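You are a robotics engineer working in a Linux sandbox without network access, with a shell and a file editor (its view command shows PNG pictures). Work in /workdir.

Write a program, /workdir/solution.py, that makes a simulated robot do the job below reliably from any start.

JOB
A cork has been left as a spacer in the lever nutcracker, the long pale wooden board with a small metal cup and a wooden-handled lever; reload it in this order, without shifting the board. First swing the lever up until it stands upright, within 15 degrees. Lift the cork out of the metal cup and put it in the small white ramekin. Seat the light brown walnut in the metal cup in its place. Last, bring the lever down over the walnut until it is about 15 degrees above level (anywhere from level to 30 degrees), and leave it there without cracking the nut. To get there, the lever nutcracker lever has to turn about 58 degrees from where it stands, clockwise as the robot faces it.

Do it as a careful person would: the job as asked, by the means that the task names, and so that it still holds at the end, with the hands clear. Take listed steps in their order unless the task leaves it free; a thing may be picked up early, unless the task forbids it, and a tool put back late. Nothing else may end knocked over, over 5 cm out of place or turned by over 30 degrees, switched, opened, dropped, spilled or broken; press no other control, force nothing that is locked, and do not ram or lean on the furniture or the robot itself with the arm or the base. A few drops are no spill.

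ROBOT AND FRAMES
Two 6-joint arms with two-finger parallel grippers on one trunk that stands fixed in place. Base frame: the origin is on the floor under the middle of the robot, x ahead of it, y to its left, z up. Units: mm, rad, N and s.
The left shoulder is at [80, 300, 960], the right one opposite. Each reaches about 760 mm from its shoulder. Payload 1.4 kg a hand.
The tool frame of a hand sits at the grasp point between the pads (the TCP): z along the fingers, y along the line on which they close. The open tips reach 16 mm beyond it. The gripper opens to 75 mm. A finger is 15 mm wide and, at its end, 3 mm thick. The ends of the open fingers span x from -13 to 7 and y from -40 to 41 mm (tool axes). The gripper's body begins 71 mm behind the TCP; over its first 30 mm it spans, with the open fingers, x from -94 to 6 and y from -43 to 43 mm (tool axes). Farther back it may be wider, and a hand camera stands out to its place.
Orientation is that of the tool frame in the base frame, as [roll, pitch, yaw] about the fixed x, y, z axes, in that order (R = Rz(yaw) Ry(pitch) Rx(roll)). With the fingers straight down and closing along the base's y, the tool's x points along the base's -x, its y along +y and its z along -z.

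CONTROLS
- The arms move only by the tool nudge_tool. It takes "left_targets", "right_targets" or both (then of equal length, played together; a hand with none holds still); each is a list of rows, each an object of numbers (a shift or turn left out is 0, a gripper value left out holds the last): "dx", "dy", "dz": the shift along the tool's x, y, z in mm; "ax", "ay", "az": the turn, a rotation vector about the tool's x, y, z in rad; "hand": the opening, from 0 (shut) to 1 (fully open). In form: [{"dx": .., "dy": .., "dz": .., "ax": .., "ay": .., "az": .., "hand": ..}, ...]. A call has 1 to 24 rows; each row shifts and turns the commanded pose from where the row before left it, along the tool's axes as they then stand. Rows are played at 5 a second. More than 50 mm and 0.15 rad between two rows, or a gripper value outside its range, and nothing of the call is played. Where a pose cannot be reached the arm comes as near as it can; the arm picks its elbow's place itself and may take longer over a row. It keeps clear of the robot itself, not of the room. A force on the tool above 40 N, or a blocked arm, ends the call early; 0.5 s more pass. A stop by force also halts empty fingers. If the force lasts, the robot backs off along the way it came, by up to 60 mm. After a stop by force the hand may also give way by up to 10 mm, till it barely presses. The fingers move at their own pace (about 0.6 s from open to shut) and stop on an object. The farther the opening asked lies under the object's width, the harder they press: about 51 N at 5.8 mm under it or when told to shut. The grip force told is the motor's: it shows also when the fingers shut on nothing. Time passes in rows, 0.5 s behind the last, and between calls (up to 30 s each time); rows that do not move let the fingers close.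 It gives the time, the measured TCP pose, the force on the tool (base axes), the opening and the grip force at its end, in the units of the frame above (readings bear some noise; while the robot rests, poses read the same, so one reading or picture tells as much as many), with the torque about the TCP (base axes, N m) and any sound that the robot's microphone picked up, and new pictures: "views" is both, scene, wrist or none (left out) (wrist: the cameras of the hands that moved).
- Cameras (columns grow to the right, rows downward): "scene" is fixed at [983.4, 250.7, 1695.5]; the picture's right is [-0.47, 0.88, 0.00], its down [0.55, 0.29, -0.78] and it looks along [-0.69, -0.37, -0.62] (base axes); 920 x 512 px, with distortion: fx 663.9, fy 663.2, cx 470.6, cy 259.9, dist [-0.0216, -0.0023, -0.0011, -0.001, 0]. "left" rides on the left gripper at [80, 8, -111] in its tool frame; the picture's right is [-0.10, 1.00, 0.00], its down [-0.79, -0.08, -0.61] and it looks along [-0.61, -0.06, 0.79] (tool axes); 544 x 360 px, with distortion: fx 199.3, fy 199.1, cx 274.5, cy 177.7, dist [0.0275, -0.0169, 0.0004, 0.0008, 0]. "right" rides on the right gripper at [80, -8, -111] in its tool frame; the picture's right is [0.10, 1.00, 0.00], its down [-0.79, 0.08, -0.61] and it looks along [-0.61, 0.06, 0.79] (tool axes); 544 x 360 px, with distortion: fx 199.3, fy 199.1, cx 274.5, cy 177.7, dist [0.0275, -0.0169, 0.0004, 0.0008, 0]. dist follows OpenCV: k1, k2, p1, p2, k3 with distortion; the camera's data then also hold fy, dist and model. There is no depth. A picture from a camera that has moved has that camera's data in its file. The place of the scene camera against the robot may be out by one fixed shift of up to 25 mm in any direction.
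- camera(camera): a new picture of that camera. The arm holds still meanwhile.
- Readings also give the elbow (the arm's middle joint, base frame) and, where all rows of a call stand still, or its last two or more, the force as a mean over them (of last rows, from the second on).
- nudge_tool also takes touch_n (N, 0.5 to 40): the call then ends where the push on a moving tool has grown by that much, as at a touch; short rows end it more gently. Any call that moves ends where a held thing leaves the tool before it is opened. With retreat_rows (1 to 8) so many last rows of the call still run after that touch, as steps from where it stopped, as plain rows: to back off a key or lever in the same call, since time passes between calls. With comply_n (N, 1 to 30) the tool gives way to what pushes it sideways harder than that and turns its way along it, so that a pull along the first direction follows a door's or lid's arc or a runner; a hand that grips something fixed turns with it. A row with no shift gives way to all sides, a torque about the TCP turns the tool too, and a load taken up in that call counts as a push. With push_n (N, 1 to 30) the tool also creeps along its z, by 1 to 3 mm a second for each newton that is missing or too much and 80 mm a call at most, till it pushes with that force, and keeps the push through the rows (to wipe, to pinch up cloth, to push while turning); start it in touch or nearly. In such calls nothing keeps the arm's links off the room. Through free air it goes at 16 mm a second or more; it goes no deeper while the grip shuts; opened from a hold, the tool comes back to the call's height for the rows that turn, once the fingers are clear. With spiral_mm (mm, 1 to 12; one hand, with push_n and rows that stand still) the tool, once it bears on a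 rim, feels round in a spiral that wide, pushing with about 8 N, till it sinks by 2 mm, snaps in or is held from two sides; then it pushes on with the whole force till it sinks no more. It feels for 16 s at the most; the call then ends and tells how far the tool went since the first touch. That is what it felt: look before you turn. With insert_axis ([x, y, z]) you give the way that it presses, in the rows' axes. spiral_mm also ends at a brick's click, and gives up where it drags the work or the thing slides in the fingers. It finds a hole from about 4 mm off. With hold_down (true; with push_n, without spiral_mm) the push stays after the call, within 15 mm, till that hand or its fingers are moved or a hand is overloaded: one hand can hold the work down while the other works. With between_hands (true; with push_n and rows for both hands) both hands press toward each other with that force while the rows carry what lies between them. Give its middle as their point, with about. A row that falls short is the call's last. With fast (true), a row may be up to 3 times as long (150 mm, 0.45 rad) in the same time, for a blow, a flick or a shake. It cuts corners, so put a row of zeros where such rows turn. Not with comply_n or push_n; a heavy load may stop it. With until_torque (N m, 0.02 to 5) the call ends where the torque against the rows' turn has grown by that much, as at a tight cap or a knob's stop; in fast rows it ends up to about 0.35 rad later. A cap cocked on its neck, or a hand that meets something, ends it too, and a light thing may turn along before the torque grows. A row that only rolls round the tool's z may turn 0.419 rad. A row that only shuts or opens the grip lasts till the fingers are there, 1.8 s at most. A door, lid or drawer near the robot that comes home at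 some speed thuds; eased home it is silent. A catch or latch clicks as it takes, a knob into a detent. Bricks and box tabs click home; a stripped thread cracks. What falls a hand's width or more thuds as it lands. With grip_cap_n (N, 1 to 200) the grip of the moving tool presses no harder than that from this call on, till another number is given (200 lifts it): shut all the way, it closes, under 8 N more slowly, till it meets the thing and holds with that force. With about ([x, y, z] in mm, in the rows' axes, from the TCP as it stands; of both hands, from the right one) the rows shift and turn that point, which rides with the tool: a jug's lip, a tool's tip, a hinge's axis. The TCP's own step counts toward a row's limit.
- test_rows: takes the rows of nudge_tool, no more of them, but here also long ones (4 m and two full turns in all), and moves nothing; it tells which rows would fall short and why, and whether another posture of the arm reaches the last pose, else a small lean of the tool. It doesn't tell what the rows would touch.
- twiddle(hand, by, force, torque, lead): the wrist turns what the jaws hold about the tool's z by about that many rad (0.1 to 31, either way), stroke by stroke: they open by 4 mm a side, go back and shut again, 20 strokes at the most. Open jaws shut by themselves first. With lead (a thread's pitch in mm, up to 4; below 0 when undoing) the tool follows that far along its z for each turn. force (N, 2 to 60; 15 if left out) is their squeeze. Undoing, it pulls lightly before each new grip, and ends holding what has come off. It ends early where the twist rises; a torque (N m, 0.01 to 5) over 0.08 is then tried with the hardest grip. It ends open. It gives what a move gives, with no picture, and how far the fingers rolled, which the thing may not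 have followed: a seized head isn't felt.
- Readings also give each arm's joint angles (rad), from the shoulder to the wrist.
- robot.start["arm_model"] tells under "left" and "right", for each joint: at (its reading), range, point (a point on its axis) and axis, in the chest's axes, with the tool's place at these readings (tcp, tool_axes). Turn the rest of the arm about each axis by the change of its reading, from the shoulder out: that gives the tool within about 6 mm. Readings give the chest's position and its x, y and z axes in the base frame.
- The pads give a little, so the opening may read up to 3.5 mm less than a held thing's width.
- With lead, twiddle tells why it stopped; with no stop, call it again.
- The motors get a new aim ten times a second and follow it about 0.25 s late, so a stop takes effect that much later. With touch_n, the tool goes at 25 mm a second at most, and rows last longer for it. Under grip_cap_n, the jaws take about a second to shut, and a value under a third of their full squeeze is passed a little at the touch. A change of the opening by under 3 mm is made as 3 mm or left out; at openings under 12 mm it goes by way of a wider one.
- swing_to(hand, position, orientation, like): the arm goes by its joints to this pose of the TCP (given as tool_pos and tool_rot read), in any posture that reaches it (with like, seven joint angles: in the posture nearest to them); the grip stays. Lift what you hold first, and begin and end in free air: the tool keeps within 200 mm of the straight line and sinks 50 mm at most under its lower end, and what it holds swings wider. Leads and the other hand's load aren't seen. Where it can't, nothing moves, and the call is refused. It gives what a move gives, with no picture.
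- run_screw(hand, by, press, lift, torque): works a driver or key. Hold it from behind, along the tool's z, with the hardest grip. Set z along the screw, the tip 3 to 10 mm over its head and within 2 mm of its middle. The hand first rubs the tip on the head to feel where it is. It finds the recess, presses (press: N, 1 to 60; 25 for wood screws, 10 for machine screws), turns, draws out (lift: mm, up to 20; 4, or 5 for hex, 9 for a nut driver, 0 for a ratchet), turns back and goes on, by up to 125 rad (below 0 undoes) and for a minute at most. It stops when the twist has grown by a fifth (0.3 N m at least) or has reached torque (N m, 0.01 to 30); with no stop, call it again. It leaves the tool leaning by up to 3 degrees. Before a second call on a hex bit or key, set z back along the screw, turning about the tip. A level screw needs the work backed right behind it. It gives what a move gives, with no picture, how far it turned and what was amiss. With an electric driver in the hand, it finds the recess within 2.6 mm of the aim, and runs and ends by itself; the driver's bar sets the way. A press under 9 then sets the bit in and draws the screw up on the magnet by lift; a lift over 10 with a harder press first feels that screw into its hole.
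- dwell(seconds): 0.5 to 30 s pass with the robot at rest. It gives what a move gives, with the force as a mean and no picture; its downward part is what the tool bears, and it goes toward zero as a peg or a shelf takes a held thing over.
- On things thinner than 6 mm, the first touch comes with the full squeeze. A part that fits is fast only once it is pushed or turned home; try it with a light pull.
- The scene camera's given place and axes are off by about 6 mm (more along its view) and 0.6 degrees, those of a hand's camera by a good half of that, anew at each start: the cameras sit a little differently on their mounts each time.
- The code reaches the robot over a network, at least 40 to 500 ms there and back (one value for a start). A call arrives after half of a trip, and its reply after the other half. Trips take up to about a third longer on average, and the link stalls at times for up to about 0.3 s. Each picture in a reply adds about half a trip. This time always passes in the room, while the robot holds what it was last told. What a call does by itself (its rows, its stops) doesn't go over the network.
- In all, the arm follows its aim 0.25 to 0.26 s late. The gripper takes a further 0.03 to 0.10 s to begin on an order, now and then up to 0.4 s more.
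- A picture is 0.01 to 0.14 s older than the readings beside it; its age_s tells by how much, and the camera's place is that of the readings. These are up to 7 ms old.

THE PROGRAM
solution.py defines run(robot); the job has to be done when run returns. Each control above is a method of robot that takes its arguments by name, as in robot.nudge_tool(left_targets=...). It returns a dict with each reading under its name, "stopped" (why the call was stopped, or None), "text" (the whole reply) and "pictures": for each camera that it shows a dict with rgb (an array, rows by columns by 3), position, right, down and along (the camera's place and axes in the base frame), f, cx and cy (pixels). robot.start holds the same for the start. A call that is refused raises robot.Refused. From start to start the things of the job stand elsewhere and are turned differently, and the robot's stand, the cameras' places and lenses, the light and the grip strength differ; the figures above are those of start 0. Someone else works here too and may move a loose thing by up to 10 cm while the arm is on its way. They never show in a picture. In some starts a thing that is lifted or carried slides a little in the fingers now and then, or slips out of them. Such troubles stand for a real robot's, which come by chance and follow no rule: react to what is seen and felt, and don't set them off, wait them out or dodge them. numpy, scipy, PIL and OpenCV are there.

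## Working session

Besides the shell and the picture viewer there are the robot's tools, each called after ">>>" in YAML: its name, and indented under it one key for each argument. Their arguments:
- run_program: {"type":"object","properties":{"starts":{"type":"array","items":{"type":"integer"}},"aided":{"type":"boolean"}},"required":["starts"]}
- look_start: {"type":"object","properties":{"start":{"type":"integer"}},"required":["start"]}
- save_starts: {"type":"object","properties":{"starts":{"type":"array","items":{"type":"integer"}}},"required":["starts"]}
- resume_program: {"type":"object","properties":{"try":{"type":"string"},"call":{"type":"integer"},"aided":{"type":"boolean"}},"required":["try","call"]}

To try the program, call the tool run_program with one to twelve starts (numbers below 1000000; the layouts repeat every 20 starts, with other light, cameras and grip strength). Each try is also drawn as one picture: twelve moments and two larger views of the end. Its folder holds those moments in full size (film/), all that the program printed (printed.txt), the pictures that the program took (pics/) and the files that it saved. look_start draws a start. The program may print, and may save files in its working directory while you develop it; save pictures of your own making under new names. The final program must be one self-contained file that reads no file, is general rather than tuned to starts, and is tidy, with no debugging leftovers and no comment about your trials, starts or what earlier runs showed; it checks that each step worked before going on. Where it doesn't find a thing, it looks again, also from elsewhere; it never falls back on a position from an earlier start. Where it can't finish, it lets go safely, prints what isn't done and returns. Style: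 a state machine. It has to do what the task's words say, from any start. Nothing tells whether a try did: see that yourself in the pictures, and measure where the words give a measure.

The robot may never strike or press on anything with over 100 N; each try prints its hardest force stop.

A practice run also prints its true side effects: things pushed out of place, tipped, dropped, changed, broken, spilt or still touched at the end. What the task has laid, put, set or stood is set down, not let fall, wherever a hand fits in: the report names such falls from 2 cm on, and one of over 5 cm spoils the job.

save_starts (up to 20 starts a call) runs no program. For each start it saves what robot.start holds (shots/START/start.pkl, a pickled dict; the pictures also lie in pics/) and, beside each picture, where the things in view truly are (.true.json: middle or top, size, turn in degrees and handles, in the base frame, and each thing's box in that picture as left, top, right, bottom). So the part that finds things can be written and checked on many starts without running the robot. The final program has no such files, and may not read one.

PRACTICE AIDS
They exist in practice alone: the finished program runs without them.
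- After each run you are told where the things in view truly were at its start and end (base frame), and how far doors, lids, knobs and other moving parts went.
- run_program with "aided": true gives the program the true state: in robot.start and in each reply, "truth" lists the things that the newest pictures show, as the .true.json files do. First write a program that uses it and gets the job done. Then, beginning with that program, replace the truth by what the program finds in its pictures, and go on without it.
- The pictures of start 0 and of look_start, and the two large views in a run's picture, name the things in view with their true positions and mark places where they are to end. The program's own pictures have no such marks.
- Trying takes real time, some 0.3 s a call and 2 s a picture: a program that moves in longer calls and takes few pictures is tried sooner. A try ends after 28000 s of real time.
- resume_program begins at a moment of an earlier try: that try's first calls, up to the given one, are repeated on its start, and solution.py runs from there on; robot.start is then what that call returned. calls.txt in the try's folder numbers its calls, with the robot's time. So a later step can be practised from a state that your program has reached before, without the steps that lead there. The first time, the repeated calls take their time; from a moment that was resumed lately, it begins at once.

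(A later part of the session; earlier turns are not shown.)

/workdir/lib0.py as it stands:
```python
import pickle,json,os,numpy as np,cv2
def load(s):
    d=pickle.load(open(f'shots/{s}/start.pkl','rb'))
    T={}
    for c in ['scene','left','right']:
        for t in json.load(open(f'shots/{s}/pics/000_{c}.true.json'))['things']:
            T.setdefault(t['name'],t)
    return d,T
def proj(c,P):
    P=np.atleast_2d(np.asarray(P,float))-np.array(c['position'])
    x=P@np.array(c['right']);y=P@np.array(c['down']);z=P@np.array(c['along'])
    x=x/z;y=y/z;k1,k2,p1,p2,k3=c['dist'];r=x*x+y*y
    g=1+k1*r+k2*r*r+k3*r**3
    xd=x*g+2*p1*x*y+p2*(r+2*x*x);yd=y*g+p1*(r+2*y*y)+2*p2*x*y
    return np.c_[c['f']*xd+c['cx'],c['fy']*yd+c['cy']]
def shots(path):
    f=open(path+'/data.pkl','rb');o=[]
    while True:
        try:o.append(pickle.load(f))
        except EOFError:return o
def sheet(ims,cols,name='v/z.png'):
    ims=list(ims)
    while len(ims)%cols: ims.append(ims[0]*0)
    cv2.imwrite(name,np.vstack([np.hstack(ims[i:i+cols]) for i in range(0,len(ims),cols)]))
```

```bash
cd /workdir && cat src/e_states.py
```

```text
# ---------------------------------------------------------------- the state machine

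LEVER_UP, LEVER_DOWN = np.radians([94, 16])
UP_RANGE, DOWN_RANGE = np.radians([[84, 103], [7, 23]])
GRIP_FORCE = 25.0
GRIP_WIDTHS = {CORK: (14, 44), WALNUT: (23, 38), HANDLE: (17, 28)}
MOST_SETBACKS, MOST_STEPS = 10, 70

# Stances of the left hand, mirrored for the right one: heading and tilt in degrees, and the TCP's place.
CALIBRATION_STANCES = [(0, 85, 380, 300, 1200), (-10, 75, 380, 280, 1200), (12, 95, 370, 320, 1230)]
SURVEY_STANCES = [[(-15, 30, 320, 250, 1160), (-25, 55, 370, 230, 1200)],
                  [(15, 40, 380, 330, 1200), (-45, 45, 400, 130, 1250)]]
REST_STANCE = (10, 45, 330, 360, 1150)


def stance_pose(arm, stance):
    heading, tilt, x, y, z = stance
    return pose_of(attitude(arm.sign * heading, tilt), [x, arm.sign * y, z])


class State(enum.Enum):
    PREPARE = enum.auto()
    SURVEY = enum.auto()
    RAISE_LEVER = enum.auto()
    PICK = enum.auto()
    PUT = enum.auto()
    LOWER_LEVER = enum.auto()
    RECOVER = enum.auto()
    GIVE_UP = enum.auto()
    END = enum.auto()


@dataclass
class Carry:
    """A thing on its way: the arm, how the thing was turned, and the attitude and merit of its grasp."""
    arm: Arm
    part: Part
    rotation: np.ndarray
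    taken: int
    merit: float


class Job:
    """Each state does one step, checks it, and names the next state from what has been seen."""

    def __init__(self, robot):
        self.rig = Rig(robot)
        self.world = None
        self.carry = None
        self.cork_untouched = True

    def run(self):
        handlers = {State.PREPARE: self.prepare, State.SURVEY: self.survey, State.RAISE_LEVER: self.raise_lever,
                    State.PICK: self.pick, State.PUT: self.put, State.LOWER_LEVER: self.lower_lever,
                    State.RECOVER: self.recover, State.GIVE_UP: self.give_up}
        state, setbacks, steps = State.PREPARE, 0, 0
        while state is not State.END:
            steps += 1
            if setbacks > MOST_SETBACKS or steps > MOST_STEPS:
                state = State.GIVE_UP
            TRACE("=====", state.name)
            try:
                state = handlers[state]()
            except Setback as setback:
                print(f"{state.name}: {setback}")
                TRACE("SETBACK", setback)
                state, setbacks = State.RECOVER, setbacks + 1

    def next_part(self):
        """The loose thing that has to be moved next, if any."""
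        if self.world.site_of(CORK) != "ramekin":
            return CORK
        return WALNUT if self.world.site_of(WALNUT) != "cup" else None

    def lever_within(self, limits):
        return limits[0] < self.world.angle < limits[1]

    def next_state(self):
        if self.next_part():
            return State.PICK if self.lever_within(UP_RANGE) else State.RAISE_LEVER
        return State.END if self.lever_within(DOWN_RANGE) else State.LOWER_LEVER

    # ------------------------------------------------------------ states

    def prepare(self):
        """Bring the hands up over the counter, and find how each camera sits on its hand."""
        for arm in self.rig.arms:
            arm.straight(shifted(arm.pose, max(USUAL_COUNTER_HEIGHT + 100 - arm.pose[2, 3], 0) * Z), 40)
            arm.set_fingers(FULL_OPENING)
            arm.mount = None
        looks = []
        for stance in CALIBRATION_STANCES:
            self.take_stance(stance)
            looks.append(self.rig.look(self.rig.arms))
        for arm, views in zip(self.rig.arms, zip(*looks)):
            mount = true_mount(views)
            TRACE("mount", mount[:3, 3] - views[0].mount[:3, 3])
            arm.mount = mount if length(mount[:3, 3] - views[0].mount[:3, 3]) < 16 else views[0].mount
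        return State.SURVEY

    def survey(self):
        """Find everything afresh; what is missing is looked for again from other places."""
        views, missing = [], ["nutcracker"]
        for stances in SURVEY_STANCES:
            for stance in stances:
                self.take_stance(stance)
                views += self.look(self.rig.arms, scene=stance is stances[0])
            world = find_nutcracker(views)
            if world:
                self.world = world
                self.find_things(views)
                missing = [part.name for part in (RAMEKIN, CORK, WALNUT) if part not in world.things]
            if not missing:
                return self.next_state()
        raise Setback("could not find the " + " and the ".join(missing))

    def raise_lever(self):
        self.move_lever(LEVER_UP)
        return self.next_state()

    def lower_lever(self):
        self.move_lever(LEVER_DOWN)
        return State.SURVEY

    def pick(self):
        world, part = self.world, self.next_part()
        pose = world.things[part].pose
        arm, choice, merit = plan_pick(world, self.rig.arms, part)
        self.rest(self.rig.other(arm))
        arm.set_fingers(finger_gap(world, part, pose, False))
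        grasp = self.approach(arm, grasp_poses(world, part, pose, False)[choice], part)
        if grasp is None:
            return State.PICK
        at, over, near, _ = stations(world, grasp)
        self.cork_untouched &= part is not CORK
        arm.go_exactly(over)
        arm.go_exactly(at, 6)
        TRACE3("at", arm, at)
        arm.set_fingers(0, GRIP_FORCE)
        TRACE3("gripped", arm, at)
        pose = world.things.pop(part).pose
        self.check_grip(arm, part)
        arm.load = held_body(arm, part, pose)
        self.carry = Carry(arm, part, pose[:3, :3], choice, merit)
        arm.straight(shifted(over, 6 * Z), 6)
        arm.straight(shifted(near, 6 * Z))
        self.check_grip(arm, part)
        return State.PUT

    def put(self):
        world, carry = self.world, self.carry
        arm, part = carry.arm, carry.part
        pose, choice = plan_put(world, arm, self.rig.other(arm), part, carry.rotation, carry.taken, carry.merit)
        pose = self.set_down(pose, choice)
        if pose is None:
            return State.PUT
        world.things[part] = Body([part], pose)
        if world.site_of(part) == "ramekin":
            if not self.look_into_ramekin():
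                raise Setback("the cork is not to be seen in the ramekin")
        else:
            self.observe(arm, part)
        return self.next_state()

    def recover(self):
        self.let_go()
        return State.SURVEY if all(arm.mount is not None for arm in self.rig.arms) else State.PREPARE

    def give_up(self):
        for step in (self.let_go, *(functools.partial(self.rest, arm) for arm in self.rig.arms)):
            try:
                step()
            except Setback as setback:
                print(f"While letting go: {setback}")
        world = self.world
        goals = {"the cork in the ramekin": world and world.site_of(CORK) == "ramekin",
                 "the walnut in the cup": world and world.site_of(WALNUT) == "cup",
                 "the lever down over the walnut": world and not self.next_part() and self.lever_within(DOWN_RANGE)}
        undone = [goal for goal, done in goals.items() if not done] or ["the last check"]
        print("Could not finish. Not done, or not seen to be done: " + "; ".join(undone) + ".")
        return State.END

    # ------------------------------------------------------------ moving about

    def travel(self, arm, pose):
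        arm.local_error = np.eye(4)
        goal = arm.solve(pose)
        route = find_route(self.world, arm, self.rig.other(arm), goal) if self.world else [goal]
        arm.swing(route, 28 if arm.load else 42)

    def take_stance(self, stance):
        """Bring both hands into a stance, first the one that reaches out farther."""
        for arm in sorted(self.rig.arms, key=lambda arm: -length(arm.pose[:3, 3] - arm.base)):
            self.travel(arm, stance_pose(arm, stance))

    def rest(self, arm):
        pose = stance_pose(arm, REST_STANCE)
        if length(pose[:3, 3] - arm.pose[:3, 3]) > 40:
            self.travel(arm, pose)

    def approach(self, arm, grasp, watched):
        """Come near a tool pose, looking twice on the way.

        Gives that pose as the watched thing now stands, or None if it stands so that a new plan is needed.
        """
        def watched_pose():
            return self.world.things[watched].pose if watched else np.eye(4)

        planned = watched_pose()
        shift = np.zeros(3)
        for station, move in ((3, self.travel), (2, Arm.go_exactly)):
            move(arm, shifted(stations(self.world, grasp)[station], shift))
            self.observe(arm, watched)
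            shift = (watched_pose() - planned)[:3, 3]
            if length(shift) > 14 or abs(watched_pose()[:3, 2] @ planned[:3, 2]) < 0.93:
                return None
        return shifted(grasp, shift)

    # ------------------------------------------------------------ looking

    def look(self, arms, scene=False):
        views = self.rig.look(arms, scene)
        for view in views[:len(arms)]:
            view.hide_hand()
        return views

    def observe(self, arm, watched=None):
        """Take a picture to learn the hand's true pose, the lever's angle and where a watched thing is."""
        world = self.world
        view, = self.look([arm])
        bodies, plays = [world.cracker, world.lever], {view.carrier: view.play, world.lever: LEVER_PLAY}
        if arm.load:
            self.check_grip(arm, arm.load.parts[0])
            arm.load.parent = view.carrier
            bodies.append(arm.load)
            plays[arm.load] = LOAD_PLAY
        places = {body: body.place for body in plays}
        for coarsest in (9, 20, 3):
            for body, place in places.items():
                body.place = place
            fit([view], bodies, plays, coarsest, world.bodies())
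            score, count = likeness(view, world.cracker, BOARD, bodies + world.bodies())
            TRACE("board", arm.side, score, count, view.carrier.place[:3, 3] - places[view.carrier][:3, 3], np.degrees(turn_vector(places[view.carrier][:3, :3].T @ view.carrier.place[:3, :3])), "lever", np.degrees(world.angle))
            if count < 30 or score > 0.6:
                break
        else:
            TRACE4([view], world, arm)
            raise Setback("the nutcracker is not where it was")
        if watched:
            thing = find_thing([view], world, watched, world.things[watched].pose, 150)
            if not thing:
                TRACE4([view], world, arm)
                raise Setback(f"the {watched.name} is not where it was")
            world.things[watched] = thing
            fit([view], bodies + [thing], {**plays, thing: sliding_play(thing)}, 2.5, world.bodies())
        arm.learn(view.joints, view.carrier.pose)
        TRACE4([view], world, arm)
        return view

    def go_and_see(self, target, elevation):
        """Bring the nearer hand to where it has a close view of a point; gives that arm."""
        for arm in sorted(self.rig.arms, key=lambda arm: length(target - arm.base)):
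            pose = plan_viewpoint(self.world, arm, target, elevation)
            if pose is not None:
                self.rest(self.rig.other(arm))
                self.travel(arm, pose)
                return arm
        raise Setback("no hand can come near enough to look")

    def look_into_ramekin(self):
        arm = self.go_and_see(self.world.things[RAMEKIN].pose[:3, 3], 60)
        return cork_in_ramekin(self.observe(arm, RAMEKIN), self.world)

    def find_things(self, views):
        """Fill a new world with the loose things and the clutter."""
        world = self.world

        def note(part, thing):
            if thing:
                world.things[part] = thing

        def in_cup(part):
            return world.resting(part, np.eye(3), world.cup)

        if self.cork_untouched:
            note(CORK, Body([CORK], np.linalg.inv(world.cracker.pose) @ in_cup(CORK), world.cracker))
        for part in (RAMEKIN, WALNUT):
            note(part, find_thing(views, world, part))
        align(views, world, 2)
        for view in views:
            if isinstance(view, HandView):
                view.arm.learn(view.joints, view.carrier.pose)
        world.clutter = find_clutter(views, world)
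        TRACE4(views, world, None)
        if CORK not in world.things and RAMEKIN in world.things:
            note(CORK, self.look_into_ramekin())
        missing = [part for part in (WALNUT, CORK) if part not in world.things]
        if missing:
            views = [self.observe(self.go_and_see(world.cup, 40))] + views
            world.clutter = []
            for part in missing:
                note(part, find_thing(views, world, part))
            world.clutter = find_clutter(views, world)
            TRACE4(views, world, None)

    # ------------------------------------------------------------ handling

    @staticmethod
    def holds(arm, part):
        return GRIP_WIDTHS[part][0] < arm.opening < GRIP_WIDTHS[part][1]

    def check_grip(self, arm, part):
        if not self.holds(arm, part):
            raise Setback(f"the {arm.side} hand does not hold the {part.name}")

    def set_down(self, pose, choice):
        """Leave the carried thing at a pose. Gives where it was left, or None if a new plan is needed."""
        world, arm, part = self.world, self.carry.arm, self.carry.part
        site, surface = world.site(pose[:3, 3])
        grasp = self.approach(arm, grasp_poses(world, part, pose, True)[choice], RAMEKIN if site == "ramekin" else None)
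        if grasp is None:
            return None
        hanging = grasp @ arm.load.place
        correction = (pose - hanging)[:3, 3] * (site == "cup")
        correction[2] = max(surface + part.extent(hanging[2, :3]) - hanging[2, 3], -5)
        at, over, near, far = stations(world, shifted(grasp, correction))
        TRACE("correction", correction, arm.load.place[:3, 3], hanging[:3, 2])
        arm.go_exactly(over)
        arm.go_exactly(shifted(at, 3 * Z), 6)
        arm.follow([arm.command + arm.solve(shifted(at, -3 * Z)) - arm.solve(shifted(at, 3 * Z))], 3)
        TRACE3("down", arm, at)
        self.check_grip(arm, part)
        left_at = arm.pose @ arm.load.place
        arm.set_fingers(max(finger_gap(world, part, pose, True), arm.opening + 8))
        arm.load = self.carry = None
        TRACE3("released", arm, at)
        arm.go_exactly(shifted(over, 4 * Z), 6)
        arm.follow(arm.solve(np.array([near, far])), 15)
        rotation = np.eye(3) if part is WALNUT or stands(part, left_at) else lying_like(left_at[:3, 2])
        return world.resting(part, rotation, left_at[:3, 3])

    def let_go(self):
        """Set down what is still held, stop pressing, open the fingers a little and draw the hands back."""
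        carry = self.carry
        if carry and self.holds(carry.arm, carry.part):
            self.set_down(*plan_parking(self.world, [carry.arm], carry.part, carry.rotation, carry.taken))
        self.carry = None
        for arm in (self.rig.right, self.rig.left):
            arm.load = None
            if self.world and clearance(self.world, arm, arm.joints, arm.opening) < 15:
                arm.follow([arm.joints], 12)
                on_lever = to_inner(self.world.lever.pose, arm.pose[:3, 3])
                if HANDLE.distance(on_lever) < 20:
                    arm.set_fingers(HANDLE_OPENING)
                    arm.straight(arm.pose @ HANDLE_STANDOFF)
                else:
                    arm.set_fingers(min(arm.opening + 6, FULL_OPENING))
                    arm.straight(shifted(arm.pose, 40 * Z))

    def move_lever(self, target):
        """The left hand holds the board down while the right one swings the lever by its handle."""
        world, (left, right) = self.world, self.rig.arms
        grip = plan_lever_grip(world, right, target)
        hold = plan_hold(world, left, right, grip, min(world.angle, target))
        tip = to_outer(hold, PRESSING_TIP)
        self.rest(right)
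        left.set_fingers(0)
        self.travel(left, shifted(hold, 50 * Z))
        self.observe(left)
        left.go_exactly(shifted(hold, 8 * Z))
        stretch = np.abs(left.pressing(hold, -HOLDING_FORCE * Z, tip) - left.solve(hold)).max()
        forces = np.linspace(0, HOLDING_FORCE * min(1, 0.29 / stretch), 6)
        pressing = [left.pressing(hold, -force * Z, tip) for force in forces]
        left.follow(pressing, 10)
        TRACE3("held", left, hold)
        if length(to_outer(left.pose, PRESSING_TIP) - tip) > 25:
            raise Setback("the left hand does not rest on the board")
        right.set_fingers(HANDLE_OPENING)
        self.travel(right, world.lever.pose @ grip @ HANDLE_STANDOFF)
        self.observe(right)
        right.go_exactly(world.lever.pose @ grip)
        right.set_fingers(0)
        self.check_grip(right, HANDLE)
        self.swing_lever(right, target)
        right.set_fingers(HANDLE_OPENING)
        right.straight(right.pose @ HANDLE_STANDOFF)
        left.follow(pressing[::-1], 12)
        left.straight(shifted(hold, 40 * Z))
        self.observe(left)

    def swing_lever(self, arm, target):
        """Push harder until the hinge gives, then go on in steps, with the push that keeps the lever in pace."""
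        world = self.world
        grip = np.linalg.inv(world.lever.pose) @ arm.pose
        way = np.sign(target - world.angle)
        aim, force = world.angle, 3.0

        def push(angles):
            try:
                arm.follow([lever_command(world, arm, grip, angle, way * force) for angle in angles], 10)
            finally:
                _, along, up = to_inner(world.cracker.pose, arm.pose[:3, 3]) - PIVOT
                world.lever.place = lever_frame(np.arctan2(up, along) - np.arctan2(grip[2, 3], grip[1, 3]))
            TRACE5(np.degrees(angles[-1]), force, np.degrees(world.angle), arm)
            self.check_grip(arm, HANDLE)

        while way * (world.angle - aim) < 0.06:
            force += 1.5
            if force > 28:
                raise Setback("the lever does not give way")
            push([aim])
        for _ in range(25):
            remaining = way * (target - world.angle)
            if remaining < 0.025:
                break
            before, aim = aim, world.angle + way * min(0.2, 0.6 * remaining + 0.01)
            push(np.linspace(before, aim, 4)[1:])
            force = np.clip(force + 20 * way * (aim - world.angle), 0, 28)
        force = 0.0
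        push([world.angle])


def run(robot):
    Job(robot).run()
```

```bash
cd /workdir && cat dev.py build.py lg sh.py && ls runs && cat t_plan.py
```

```text
import pickle as _pk, time as _time, traceback as _tb
np.set_printoptions(suppress=True, precision=1, linewidth=220)
_D = dict(n=0, T={}, job=None, log=None)
def _fmt(x):
    return f"{x:.2f}" if isinstance(x, (float, np.floating)) else str(x)
def TRACE(*a):
    if _D['log']: print(f"[{_D['job'].rig.reading['t']:.0f}]", *map(_fmt, a), file=_D['log'], flush=True)
def TRACE2(*a):
    TRACE("    ..", *a)
_N = {'cork': 'bottle cork', 'walnut': 'walnut', 'ramekin': 'ramekin'}
def _tr():
    T = _D['T']
    return ' '.join(f"{n}={T[m]['centre']}/{T[m].get('tilt')}" for n, m in _N.items() if m in T and n != 'ramekin')
def TRACE3(tag, arm, goal):
    if DEV_PICS:
        v, = _D['job'].rig.look([arm]); _save(v, [], tag)
    TRACE(tag, arm.side, arm.pose[:3, 3] - goal[:3, 3], 'pinch', to_outer(arm.pose, PINCH), 'w', arm.opening, arm.rig.reading[arm.side + '_contact_force'], _tr())
def _save(v, bodies, tag=''):
    im = cv2.cvtColor(v.raw, cv2.COLOR_RGB2BGR)
    for b, p, P, N in open_outlines(v, bodies):
        for u in v.pixels(P): cv2.circle(im, tuple(int(x) for x in np.round(u)), 0, (255, 0, 255) if p.finish != 'metal' else (0, 255, 0), -1)
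    _D['n'] += 1; name = f"{_D['n']:02d} t{_D['job'].rig.reading['t']:.0f} {getattr(getattr(v,'arm',None),'side','scene')} {tag}"
    im = cv2.resize(im, (544, 360)) if im.shape[1] != 544 else im[::-1, ::-1].copy()
    cv2.putText(im, name, (5, 15), 0, .5, (0, 0, 255)); cv2.imwrite(f"o{_D['n']:02d}.png", im)
def TRACE4(views, world, arm):
    for v in views: _save(v, world.bodies() + ([arm.load] if arm and arm.load else []) + [Body(world.clutter, np.eye(4))])
    T = _D['T']; o = []
    if 'lever nutcracker lever' in T:
        L = T['lever nutcracker lever']; o += ['ERR pivot', to_outer(world.cracker.pose, PIVOT) - L['pivot'], 'lever', np.degrees(world.angle) + L['now']]
        for p, b in world.things.items():
            if _N[p.name] in T: o += [p.name, b.pose[:3, 3] - T[_N[p.name]]['centre']]
        if arm and arm.load: o += ['load', arm.load.pose[:3, 3] - T[_N[arm.load.parts[0].name]]['centre']]
    else:
        o += ['pivot', to_outer(world.cracker.pose, PIVOT), 'lever', np.degrees(world.angle)]
        for p, b in world.things.items(): o += [p.name, b.pose[:3, 3]]
    if not arm: o += ['yaw', np.degrees(turn_vector(world.cracker.pose[:3, :3])[2]), 'clutter', *[f"{c.pose[:3, 3]}r{c.rounding:.0f}" for c in world.clutter], *[np.degrees(a.offsets) for a in _D['job'].rig.arms]]
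    TRACE(f"  o{_D['n']:02d}", *o)
def TRACE5(aim, f, ang, arm):
    L = _D['T'].get('lever nutcracker lever', {})
    TRACE2('lever aim', aim, 'f', f, 'read', ang, 'true', L.get('now'), L.get('pivot'), _D['T'].get('lever nutcracker', {}).get('yaw'), arm.rig.reading['right_contact_force'])
_vi = View.__init__
def _vinit(s, picture, *a):
    _vi(s, picture, *a); s.raw = np.array(picture['rgb'], np.uint8)
View.__init__ = _vinit
_nu = Rig.nudge
def _nudge(s, **kw):
    r = _nu(s, **kw); _D['T'].update({t['name']: t for t in r.get('truth', [])}); _D['calls'] = _D.get('calls', 0) + 1
    extra = [l for l in r['text'].split('\n') if not l.startswith(('t:', 'left_', 'right_', 'chest', 'left joints', 'right joints'))]
    if extra: TRACE('REPLY', _D['calls'], extra)
    if r.get('pictures'):
        with open('data.pkl', 'ab') as f: _pk.dump((_D['calls'], dict(r), dict(_D['T']), {a.side: (a.pose, a.mount) for a in s.arms}), f)
    return r
Rig.nudge = _nudge
def run(robot):
    _D['log'] = open('log.txt', 'w'); _D['job'] = job = Job(robot); t0 = _time.time()
    _D['T'].update({t['name']: t for t in robot.start.get('truth', [])})
    try: job.run()
    except Exception: TRACE(_tb.format_exc()); raise
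    finally: TRACE('real', _time.time() - t0, 'cpu', _time.process_time(), 'calls', _D.get('calls'))
import sys,re
src=''.join(open(f'src/{f}.py').read() for f in('a_head','b_arm','c_vision','c2_find','d_plan','e_states'))
mode=sys.argv[1]
if mode=='final': src=''.join(l for l in src.splitlines(True) if not re.match(r'\s*TRACE\d?\(',l))
else: src+=open('dev.py').read()+f"DEV_PICS = {mode=='pics'}\n"+''.join(open(f).read() for f in sys.argv[2:])
open('solution.py','w').write(src);compile(src,'s','exec')
#!/bin/bash
cat $(ls -d /workdir/runs/*_start$1 | tail -1)/log.txt
import sys,glob,cv2
from lib0 import sheet
d=sorted(glob.glob(f'runs/*_start{sys.argv[1]}'))[-1] if '/' not in sys.argv[1] else sys.argv[1]
ids=[]
for a in sys.argv[2:]:
    ids+=list(range(int(a.split('-')[0]),int(a.split('-')[-1])+1))
ims=[cv2.imread(f) for i in ids for f in glob.glob(f'{d}/o{i:02d}.png')]
sheet(ims,min(3,len(ims)))
002_start0
003_start0
004_start0
005_start7
006_start2
007_start2
008_start1
008_start17
008_start7
009_start10
009_start13
009_start14
009_start15
009_start16
009_start17
009_start19
009_start3
009_start6
009_start8
010_start2
import sys,time,warnings
from lib0 import load
import solution as S
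from solution import *
S.TRACE=lambda *a:print('   ',*map(S._fmt,a)) if V else None
V=len(sys.argv)>1
class Rob:
    class Refused(Exception):pass
def desc(i):
    z=ATTITUDES[i][:,2];x=ATTITUDES[i][:,1];return f"h{np.degrees(np.arctan2(-x[0],x[1])):.0f}t{np.degrees(np.arccos(-z[2])):.0f}"+('L' if abs(x[2])>.1 else '')
def mkworld(s):
    d,T=load(s);r=Rob();r.start=d;g=Rig(r);w=World(placed(*(np.array(T['lever nutcracker']['centre'])-[0,118,35])));w.lever.place=lever_frame(np.radians(94))
    for p in(RAMEKIN,WALNUT): w.things[p]=Body([p],w.resting(p,np.eye(3),np.array(T[p.name]['centre'])))
    w.things[CORK]=Body([CORK],w.resting(CORK,np.eye(3),w.cup));w.clutter=[ball('c','',placed(*(w.cracker.pose[:3,3]+[-40,-254,20])),32)]
    return g,w
def story(g,w):
    o=[]
    for part in(CORK,WALNUT):
        for n in range(3):
            a,c,m=plan_pick(w,g.arms,part);w.things.pop(part);pose,c2=plan_put(w,a,g.other(a),part,np.eye(3),c,m)
            m2=rate_grasps(w,a,part,pose,True)[c2];w.things[part]=Body([part],pose);o.append(f"{a.side[0]}:{desc(c)} {m:.0f}>{w.site_of(part)[:3]} {desc(c2)} {m2:.0f}"+(f" {(pose[:2,3]-w.cup[:2]).round()}" if w.site_of(part)=='counter' else ''))
            if w.site_of(part)!='counter':break
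        o.append('|')
    return o
if __name__=='__main__':
  for s in ([int(x) for x in sys.argv[1:]] or [x for x in range(20) if x!=5]):
    t=time.time()
    try: g,w=mkworld(s)
    except KeyError as e: print(s,'no',e);continue
    try: print(s,w.cup[:2].round(),*story(g,w),f'{time.time()-t:.0f}s')
    except Setback as e: print(s,w.cup[:2],'SETBACK',e)
```

```bash
cd /workdir && ./lg 2 | grep -v '\.\.' | cut -c1-220 | head -170
```

```text
[0] ===== PREPARE
[23] mount [ 3.9  2.9 -6.9]
[23] mount [ 5.4 -1.1  1.2]
[23] ===== SURVEY
[35] match ramekin [581.5 290.8 934.8] 0.79
[35] match walnut [ 491.4 -269.8  927. ] 0.97
[35]   o05 ERR pivot [-3.6 -3.2  2.9] lever -0.63 cork [-4.2 -3.8  2.7] ramekin [ 2.  -5.   1.8] walnut [-6.3 -3.3  2.9] yaw -0.38 clutter [ 517.  -400.7  932.9]r34 [ 0.2 -0.9  0.5 -1.2  0.3 -0.4] [ 1.6  1.7 -0.6  2.3 -3
[35] ===== RAISE_LEVER
[35] hold [46.2 28.5 40.6] [-0.1  0.8  1.2  0.6 -0.8 -0.4]
[50] board left 1.00 113 [-5.1 -5.4 -1.6] [-1.7  0.5 -1.6] lever 29.97
[50]   o06 ERR pivot [-3.6 -3.2  2.9] lever -0.03 cork [-4.2 -3.8  2.7] ramekin [ 2.  -5.   1.8] walnut [-6.3 -3.3  2.9]
[59] held left [-1.5  2.5 -6. ] pinch [559.2 103.2 935.7] w 0.00 [-1.2, -0.4, 23.0] cork=[560.0, -108.0, 955.0]/0 walnut=[498.0, -267.0, 924.0]/22
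[65] board right 0.95 41 [16.3  0.3  7. ] [ 0.7  1.8 -4.7] lever 28.57
[65]   o08 ERR pivot [-3.6 -3.2  2.9] lever -1.23 cork [-4.2 -3.8  2.7] ramekin [ 2.  -5.   1.8] walnut [-6.3 -3.3  2.9]
[106] board left 0.97 112 [-1.7 -1.4 -1.7] [ 0.3 -0.3  0.5] lever 95.21
[106]   o09 ERR pivot [-3.6 -3.2  2.9] lever 0.21 cork [-4.2 -3.8  2.7] ramekin [ 2.  -5.   1.8] walnut [-6.3 -3.3  2.9]
[106] ===== PICK
[106] pick cork [2.3 1.7] [10.5 -inf] [ 2.7 -5. ]
[115] board left 0.98 45 [-2.  -1.1  0.7] [-0.7  1.  -1. ] lever 93.17
[115] match cork [ 560.  -117.4  958.1] 0.56
[115]   o10 ERR pivot [-3.6 -3.2  2.9] lever -2.32 cork [-0.2 -9.7  3.2] ramekin [ 2.  -5.   1.8] walnut [-6.3 -3.3  2.9]
[120] board left 0.97 37 [ 0.4  1.7 -0.9] [-0.1  0.2 -0.2] lever 90.36
[120] match cork [ 562.3 -124.3  958.1] 0.61
[120]   o11 ERR pivot [-3.6 -3.2  2.9] lever -6.08 cork [  4.5 -21.2   3.1] ramekin [ 2.  -5.   1.8] walnut [-6.3 -3.3  2.9]
[120] ===== PICK
[120] pick cork [-8.  -7.3] [11.6 -inf] [ -9.6 -15.8]
[124] board left 0.94 44 [-2.8  1.7  2.7] [-0.3  1.3 -0.7] lever 91.22
[124] match cork [ 564.1 -120.5  958.1] 0.76
[124]   o12 ERR pivot [-3.6 -3.2  2.9] lever -3.29 cork [  3.3 -12.1   3.2] ramekin [ 2.  -5.   1.8] walnut [-6.3 -3.3  2.9]
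[132] board left 0.93 43 [-0.   1.9 -2.1] [-0.1 -0.2  0.1] lever 91.52
[132] match cork [ 565.7 -123.7  955.3] 0.46
[132]   o13 ERR pivot [-3.6 -3.2  2.9] lever -3.55 cork [  5.6 -15.    0.7] ramekin [ 2.  -5.   1.8] walnut [-6.3 -3.3  2.9]
[150] at left [ 3.8  4.3 -0. ] pinch [ 569.6 -118.6  966.5] w 41.60 [9.7, 0.5, 2.1] cork=[560.0, -108.0, 955.0]/0 walnut=[498.0, -267.0, 924.0]/22
[154] gripped left [-3.  -4.3  0.8] pinch [ 562.6 -127.3  967.2] w 19.70 [-0.1, 2.9, 0.4] cork=[556.0, -113.0, 955.0]/0 walnut=[498.0, -267.0, 924.0]/22
[158] ===== PUT
[158] put 3.61 -inf
[163] board left 0.97 61 [-2.2  0.8  1.1] [ 0.7 -1.   0.5] lever 91.45
[163] match ramekin None 0.00
[163] match ramekin [569.  295.8 942.2] 0.41
[163]   o16 ERR pivot [-2.6 -2.2  2.9] lever -3.55 ramekin [-7.3  2.7  9. ] walnut [-6.3 -3.3  2.9] load [11.7  1.7  4. ]
[170] board left 0.96 43 [-0.5  2.1 -2.1] [ 0.  -0.6 -0.2] lever 91.45
[170] match ramekin [570.2 298.9 942.6] 0.44
[170]   o17 ERR pivot [-2.6 -2.2  2.9] lever -3.55 ramekin [-7.5  4.7  9.5] walnut [-6.3 -3.3  2.9] load [9.6 3.3 4.7]
[170] ===== PUT
[170] put -1.01 -inf
[173] board left 0.98 71 [-0.3  0.1  0.6] [ 0.4 -0.5  0.3] lever 91.45
[173] match ramekin [572.1 296.  942.7] 0.69
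[173]   o18 ERR pivot [-2.6 -2.2  2.9] lever -3.55 ramekin [-6.1  1.2  9.7] walnut [-6.3 -3.3  2.9] load [13.2 -0.3 -2.6]
[176] board left 0.98 55 [ 0.1  1.2 -1.9] [-0.2 -0.3 -0.2] lever 91.45
[176] match ramekin [572.8 296.3 943.1] 0.58
[176]   o19 ERR pivot [-2.6 -2.2  2.9] lever -3.55 ramekin [-5.5  1.3 10. ] walnut [-6.3 -3.3  2.9] load [12.   0.1 -1. ]
[176] correction [-0.  0. -5.] [ 4.  -0.2 11.1] [ 0.4 -0.   0.9]
[186] down left [1.1 0.7 2.4] pinch [581.9 298.  951.9] w 19.70 [4.0, 0.5, 1.7] cork=[567.0, 298.0, 945.0]/21 walnut=[498.0, -267.0, 924.0]/22
[189] released left [1.1 1.3 2. ] pinch [581.9 298.6 951.5] w 28.60 [0.1, 0.5, -0.3] cork=[559.0, 298.0, 934.0]/0 walnut=[498.0, -267.0, 924.0]/22
[197] board left 0.96 76 [-1.1  5.7 -2.1] [-0.5 -1.  -0.4] lever 91.45
[197] match ramekin None 0.00
[197] match ramekin None 0.00
[197]   o22 ERR pivot [-2.6 -2.2  2.9] lever -3.55 ramekin [-5.5  1.3 10. ] walnut [-6.3 -3.3  2.9] cork [20.8 -0.1  5.9]
[197] SETBACK the ramekin is not where it was
[197] ===== RECOVER
[197] ===== SURVEY
[208] match ramekin [576.  290.9 933. ] 0.80
[208] match walnut [ 491.8 -272.   924.9] 0.97
[208]   o27 ERR pivot [-4.9 -4.7  0.7] lever -0.18 ramekin [-4.2 -4.8  0. ] walnut [-6.6 -5.5  0.8] yaw -0.02 clutter [ 519.7 -404.3  930.7]r34 [-0.8 -1.7  1.2 -0.7  2.  -1.6] [ 0.4  2.7 -2.7  4.1 -2.1 -3.4]
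[221] board left 1.00 84 [-2.9 -0.9 -1.9] [0.7 0.5 0.3] lever 94.82
[221] match ramekin None 0.00
[221] match ramekin [569.7 294.7 940.5] 0.69
[221]   o28 ERR pivot [-4.9 -4.7  0.7] lever -0.18 ramekin [-9.5 -0.8  7.5] walnut [-6.6 -5.5  0.8]
[221] mouth 0.71 247.58 0.08
[221] ===== PICK
[221] pick walnut [-inf 15.5] [ 0.8 12.7] [-inf 15.5]
[228] board right 0.98 87 [ 2.9 -1.5  3.6] [-0.1 -0.1  0.3] lever 94.82
[228] match walnut [ 490. -273.  926.] 0.89
[228]   o29 ERR pivot [-4.9 -4.7  0.7] lever -0.18 ramekin [-9.5 -0.8  7.5] walnut [-8.1 -6.9  1.9] cork [10.5 -2.8  3.7]
[235] board right 0.99 78 [-0.9 -0.8  0.1] [-0.1  0.3 -0.2] lever 94.82
[235] match walnut [ 489.6 -274.8  926. ] 0.89
[235]   o30 ERR pivot [-4.9 -4.7  0.7] lever -0.18 ramekin [-9.5 -0.8  7.5] walnut [-8.5 -8.9  1.9] cork [10.5 -2.8  3.7]
[244] at right [ 0.3 -0.4 -0.7] pinch [ 489.8 -276.3  926.6] w 52.40 [5.1, 0.8, 1.2] cork=[559.0, 298.0, 934.0]/0 walnut=[498.0, -267.0, 924.0]/22
[247] gripped right [ 0.  -0.  -0.8] pinch [ 489.6 -275.9  926.5] w 29.70 [3.1, 0.0, 1.1] cork=[559.0, 298.0, 934.0]/0 walnut=[498.0, -267.0, 924.0]/22
[251] ===== PUT
[251] put 12.42 -6.13
[258] board right 0.95 61 [ 3.  -3.9 -1.4] [-0.2 -0.4  0. ] lever 95.35
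[258]   o33 ERR pivot [-4.9 -4.7  0.7] lever 0.35 ramekin [-9.5 -0.8  7.5] cork [10.5 -2.8  3.7] load [-1.9 -3.3 -1.7]
[265] board right 0.98 57 [0.1 0.7 0.6] [-0.5 -0.2 -0. ] lever 95.70
[265]   o34 ERR pivot [-4.9 -4.7  0.7] lever 0.70 ramekin [-9.5 -0.8  7.5] cork [10.5 -2.8  3.7] load [-2.8 -3.6 -0.5]
[265] correction [ 0.5 -1.8 -0.7] [-3.8  0.1  6.2] [ 0.3 -0.8 -0.5]
[282] down right [1.7 0.7 1.6] pinch [ 556.3 -114.9  952.2] w 29.70 [4.9, 3.7, 2.9] cork=[559.0, 298.0, 934.0]/0 walnut=[558.0, -108.0, 955.0]/45
[285] released right [4.9 1.1 4.5] pinch [ 559.6 -114.4  955.2] w 39.40 [5.1, 4.2, 2.4] cork=[559.0, 298.0, 934.0]/0 walnut=[562.0, -111.0, 950.0]/23
[296] board right 0.91 62 [ 0.2 -1.3 -0.9] [ 0.2 -0.1 -0.2] lever 95.43
[296] match walnut [ 556.2 -116.1  951.2] 0.68
[296]   o37 ERR pivot [-4.9 -4.7  0.7] lever 0.42 ramekin [-9.5 -0.8  7.5] cork [10.5 -2.8  3.7] walnut [-4.9 -6.1  2.2]
[296] ===== LOWER_LEVER
[296] hold [17.  28.3 23.2] [-0.1  0.9  1.1  0.8 -0.8 -0.7]
[307] board left 0.97 100 [-4.2 -0.7 -5.2] [ 0.  -0.4 -0.5] lever 93.79
[307]   o38 ERR pivot [-4.9 -4.7  0.7] lever -1.21 ramekin [-9.5 -0.8  7.5] cork [10.5 -2.8  3.7] walnut [-4.9 -6.1  2.2]
[314] held left [ 1.8  1.4 -3.8] pinch [559.5 100.6 934. ] w 0.00 [1.1, 0.9, 19.5] cork=[559.0, 298.0, 934.0]/0 walnut=[561.0, -110.0, 949.0]/31
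[320] board right 0.00 0 [-2.1 -2.3 -0.8] [ 0.4  0.8 -1.2] lever 94.37
[320]   o40 ERR pivot [-4.9 -4.7  0.7] lever -0.63 ramekin [-9.5 -0.8  7.5] cork [10.5 -2.8  3.7] walnut [-4.9 -6.1  2.2]
[362] board left 0.90 96 [ 0.1  1.5 -2.7] [ 0.5 -0.   0.8] lever 16.90
[362]   o41 ERR pivot [-4.9 -4.7  0.7] lever -0.60 ramekin [-9.5 -0.8  7.5] cork [10.5 -2.8  3.7] walnut [-4.9 -6.1  2.2]
[362] ===== SURVEY
[375] match ramekin [579.4 288.5 933.4] 0.79
[375] match walnut [ 556.9 -118.2  950.7] 0.94
[375]   o46 ERR pivot [-3.3 -5.9  1.8] lever -0.48 ramekin [ 0.5 -6.6  0.5] walnut [-3.8 -7.1  1.5] yaw -0.29 clutter [ 520.  -403.8  931.8]r34 [-0.9 -1.7  1.3 -0.8  1.9 -1.6] [-0.1  2.6 -2.7  4.4 -1.7 -3.7]
[390] board left 1.00 82 [-1.7 -3.3 -1.8] [ 0.5 -0.3  0.2] lever 17.83
[390] match ramekin None 0.00
[390] match ramekin [572.1 292.2 941.5] 0.64
[390]   o47 ERR pivot [-3.3 -5.9  1.8] lever 0.42 ramekin [-6.8 -3.5  8.4] walnut [-3.8 -7.1  1.5]
[390] mouth 0.70 244.15 0.06
[390] real 619.42 cpu 36.58 calls 215
```

```bash
cd /workdir && cat lib0.py lib1.py | head -120; python - <<'E'
import cv2,numpy as np
ims=[cv2.imread(f'runs/010_start2/o{i:02d}.png') for i in (10,11,12,13)]
ims=[cv2.resize(i[40:280,130:430],None,fx=2.5,fy=2.5,interpolation=cv2.INTER_NEAREST) for i in ims]
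cv2.imwrite('v/z.png',np.vstack([np.hstack(ims[:2]),np.hstack(ims[2:])]))
E
```

```text
import pickle,json,os,numpy as np,cv2
def load(s):
    d=pickle.load(open(f'shots/{s}/start.pkl','rb'))
    T={}
    for c in ['scene','left','right']:
        for t in json.load(open(f'shots/{s}/pics/000_{c}.true.json'))['things']:
            T.setdefault(t['name'],t)
    return d,T
def proj(c,P):
    P=np.atleast_2d(np.asarray(P,float))-np.array(c['position'])
    x=P@np.array(c['right']);y=P@np.array(c['down']);z=P@np.array(c['along'])
    x=x/z;y=y/z;k1,k2,p1,p2,k3=c['dist'];r=x*x+y*y
    g=1+k1*r+k2*r*r+k3*r**3
    xd=x*g+2*p1*x*y+p2*(r+2*x*x);yd=y*g+p1*(r+2*y*y)+2*p2*x*y
    return np.c_[c['f']*xd+c['cx'],c['fy']*yd+c['cy']]
def shots(path):
    f=open(path+'/data.pkl','rb');o=[]
    while True:
        try:o.append(pickle.load(f))
        except EOFError:return o
def sheet(ims,cols,name='v/z.png'):
    ims=list(ims)
    while len(ims)%cols: ims.append(ims[0]*0)
    cv2.imwrite(name,np.vstack([np.hstack(ims[i:i+cols]) for i in range(0,len(ims),cols)]))
import glob,pickle,os
from lib0 import *
def alldata():
    D={}
    for p in sorted(glob.glob('runs/00[89]_start*')):
        if os.path.exists(p+'/data.pkl'): D[int(p.split('start')[1])]=shots(p)
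    return D
def bgr(c): return cv2.cvtColor(np.array(c['rgb']),cv2.COLOR_RGB2BGR).copy()
def label(im,t): cv2.putText(im,str(t),(5,15),0,.5,(0,0,255));return im
np.set_printoptions(suppress=True,precision=1,linewidth=200)
for f in ('a_head','b_arm','c_vision','c2_find'): exec(open(f'src/{f}.py').read())
def toolpose(r,k): return pose_of(Rotation.from_euler('xyz',r[k+'_tool_rot']).as_matrix(),r[k+'_tool_pos'])
def campose(c): return pose_of(np.column_stack([c['right'],c['down'],c['along']]),c['position'])
def mkview(r,k,mount=None):
    P=toolpose(r,k);c=r['pictures'][k]
    return View(c,Body([],P),np.linalg.inv(P)@campose(c) if mount is None else mount)
def truthworld(T):
    L=T['lever nutcracker lever'];cr=Body([BOARD,*FITTINGS],pose_of(turn(np.radians(T['lever nutcracker']['yaw']+180)*Z),np.array(L['pivot'])-PIVOT))
    lv=Body([BAR,HANDLE],lever_frame(np.radians(-L['now'])),cr)
    th={n:Body([globals()[n.upper()]],pose_of(np.eye(3),T[m]['centre'])) for n,m in (('cork','bottle cork'),('walnut','walnut'),('ramekin','ramekin'))}
    return cr,lv,th
def draw(v,c,bodies,k=1):
    im=cv2.resize(bgr(c),None,fx=k,fy=k,interpolation=cv2.INTER_CUBIC)
    for b,p,P,N in open_outlines(v,bodies):
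        for u in v.pixels(P): cv2.circle(im,tuple(int(x) for x in np.round((u+.5)*k-.5)),1,(255,0,255) if p.finish!='metal' else (0,255,0),-1)
    return im
def mounts(S): return {k:true_mount([mkview(S[i][1],k) for i in range(3)]) for k in('left','right')}
```

View /workdir/v/z.png

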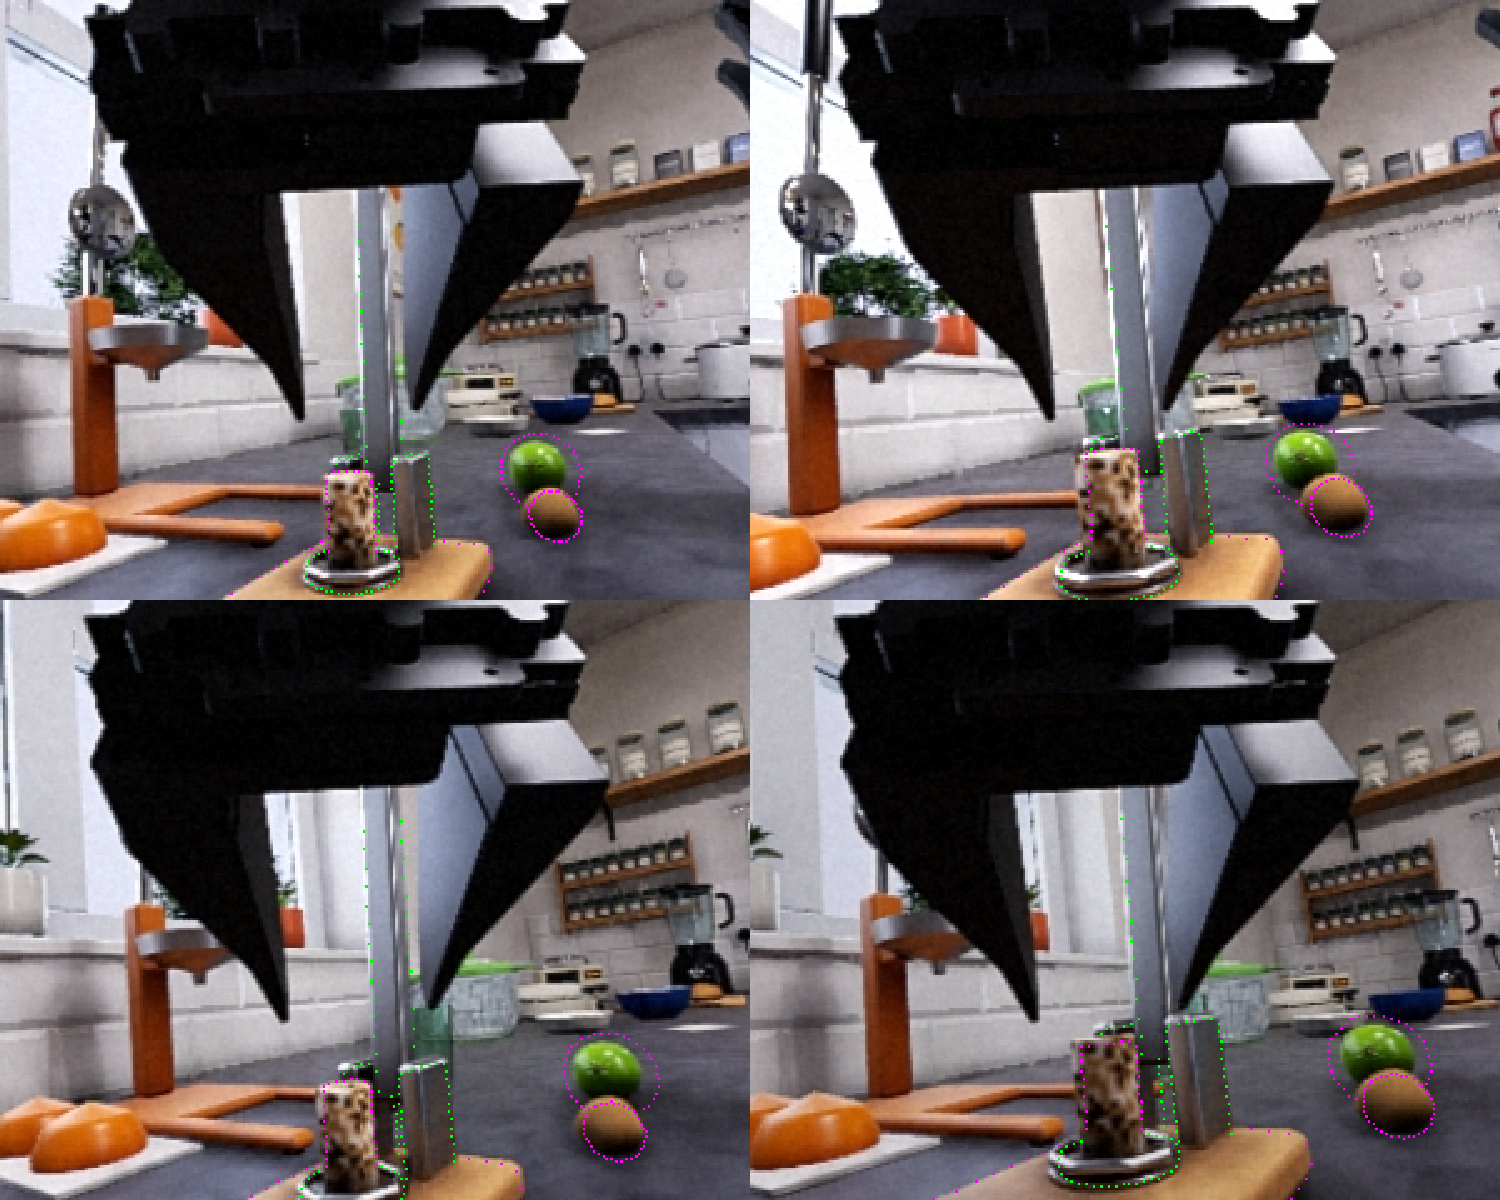

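```bash
cd /workdir && python - <<'E'
from lib0 import *
S=shots('runs/010_start2')
ims=[]
def crop(c,P,half=70):
    u=proj(c,P)[0];d=np.linalg.norm(np.array(c['position'])-P);h=int(half*c['f']/d*1.2)
    im=cv2.getRectSubPix(cv2.cvtColor(np.array(c['rgb']),cv2.COLOR_RGB2BGR),(2*h,2*h),(float(u[0]),float(u[1])))
    im=cv2.resize(im,(220,220),interpolation=cv2.INTER_CUBIC);cv2.putText(im,f"{np.degrees(np.arcsin((c['position'][2]-P[2])/d)):.0f}deg {d:.0f}",(3,212),0,.45,(0,0,255));return im
for n,r,T,_ in S[-3:]:
    for k,c in r['pictures'].items():
        ims.append(crop(c,np.array(T['ramekin']['centre'])))
for s in range(20):
    if s==5: continue
    d,T=load(s)
    if 'ramekin' in T:
        im=crop(d['pictures']['scene'],np.array(T['ramekin']['centre']));cv2.putText(im,f"{s} {T['ramekin']['centre'][:2]}",(3,14),0,.45,(0,0,255));ims.append(im)
sheet(ims,7)
E
```

```text
(no output)
```

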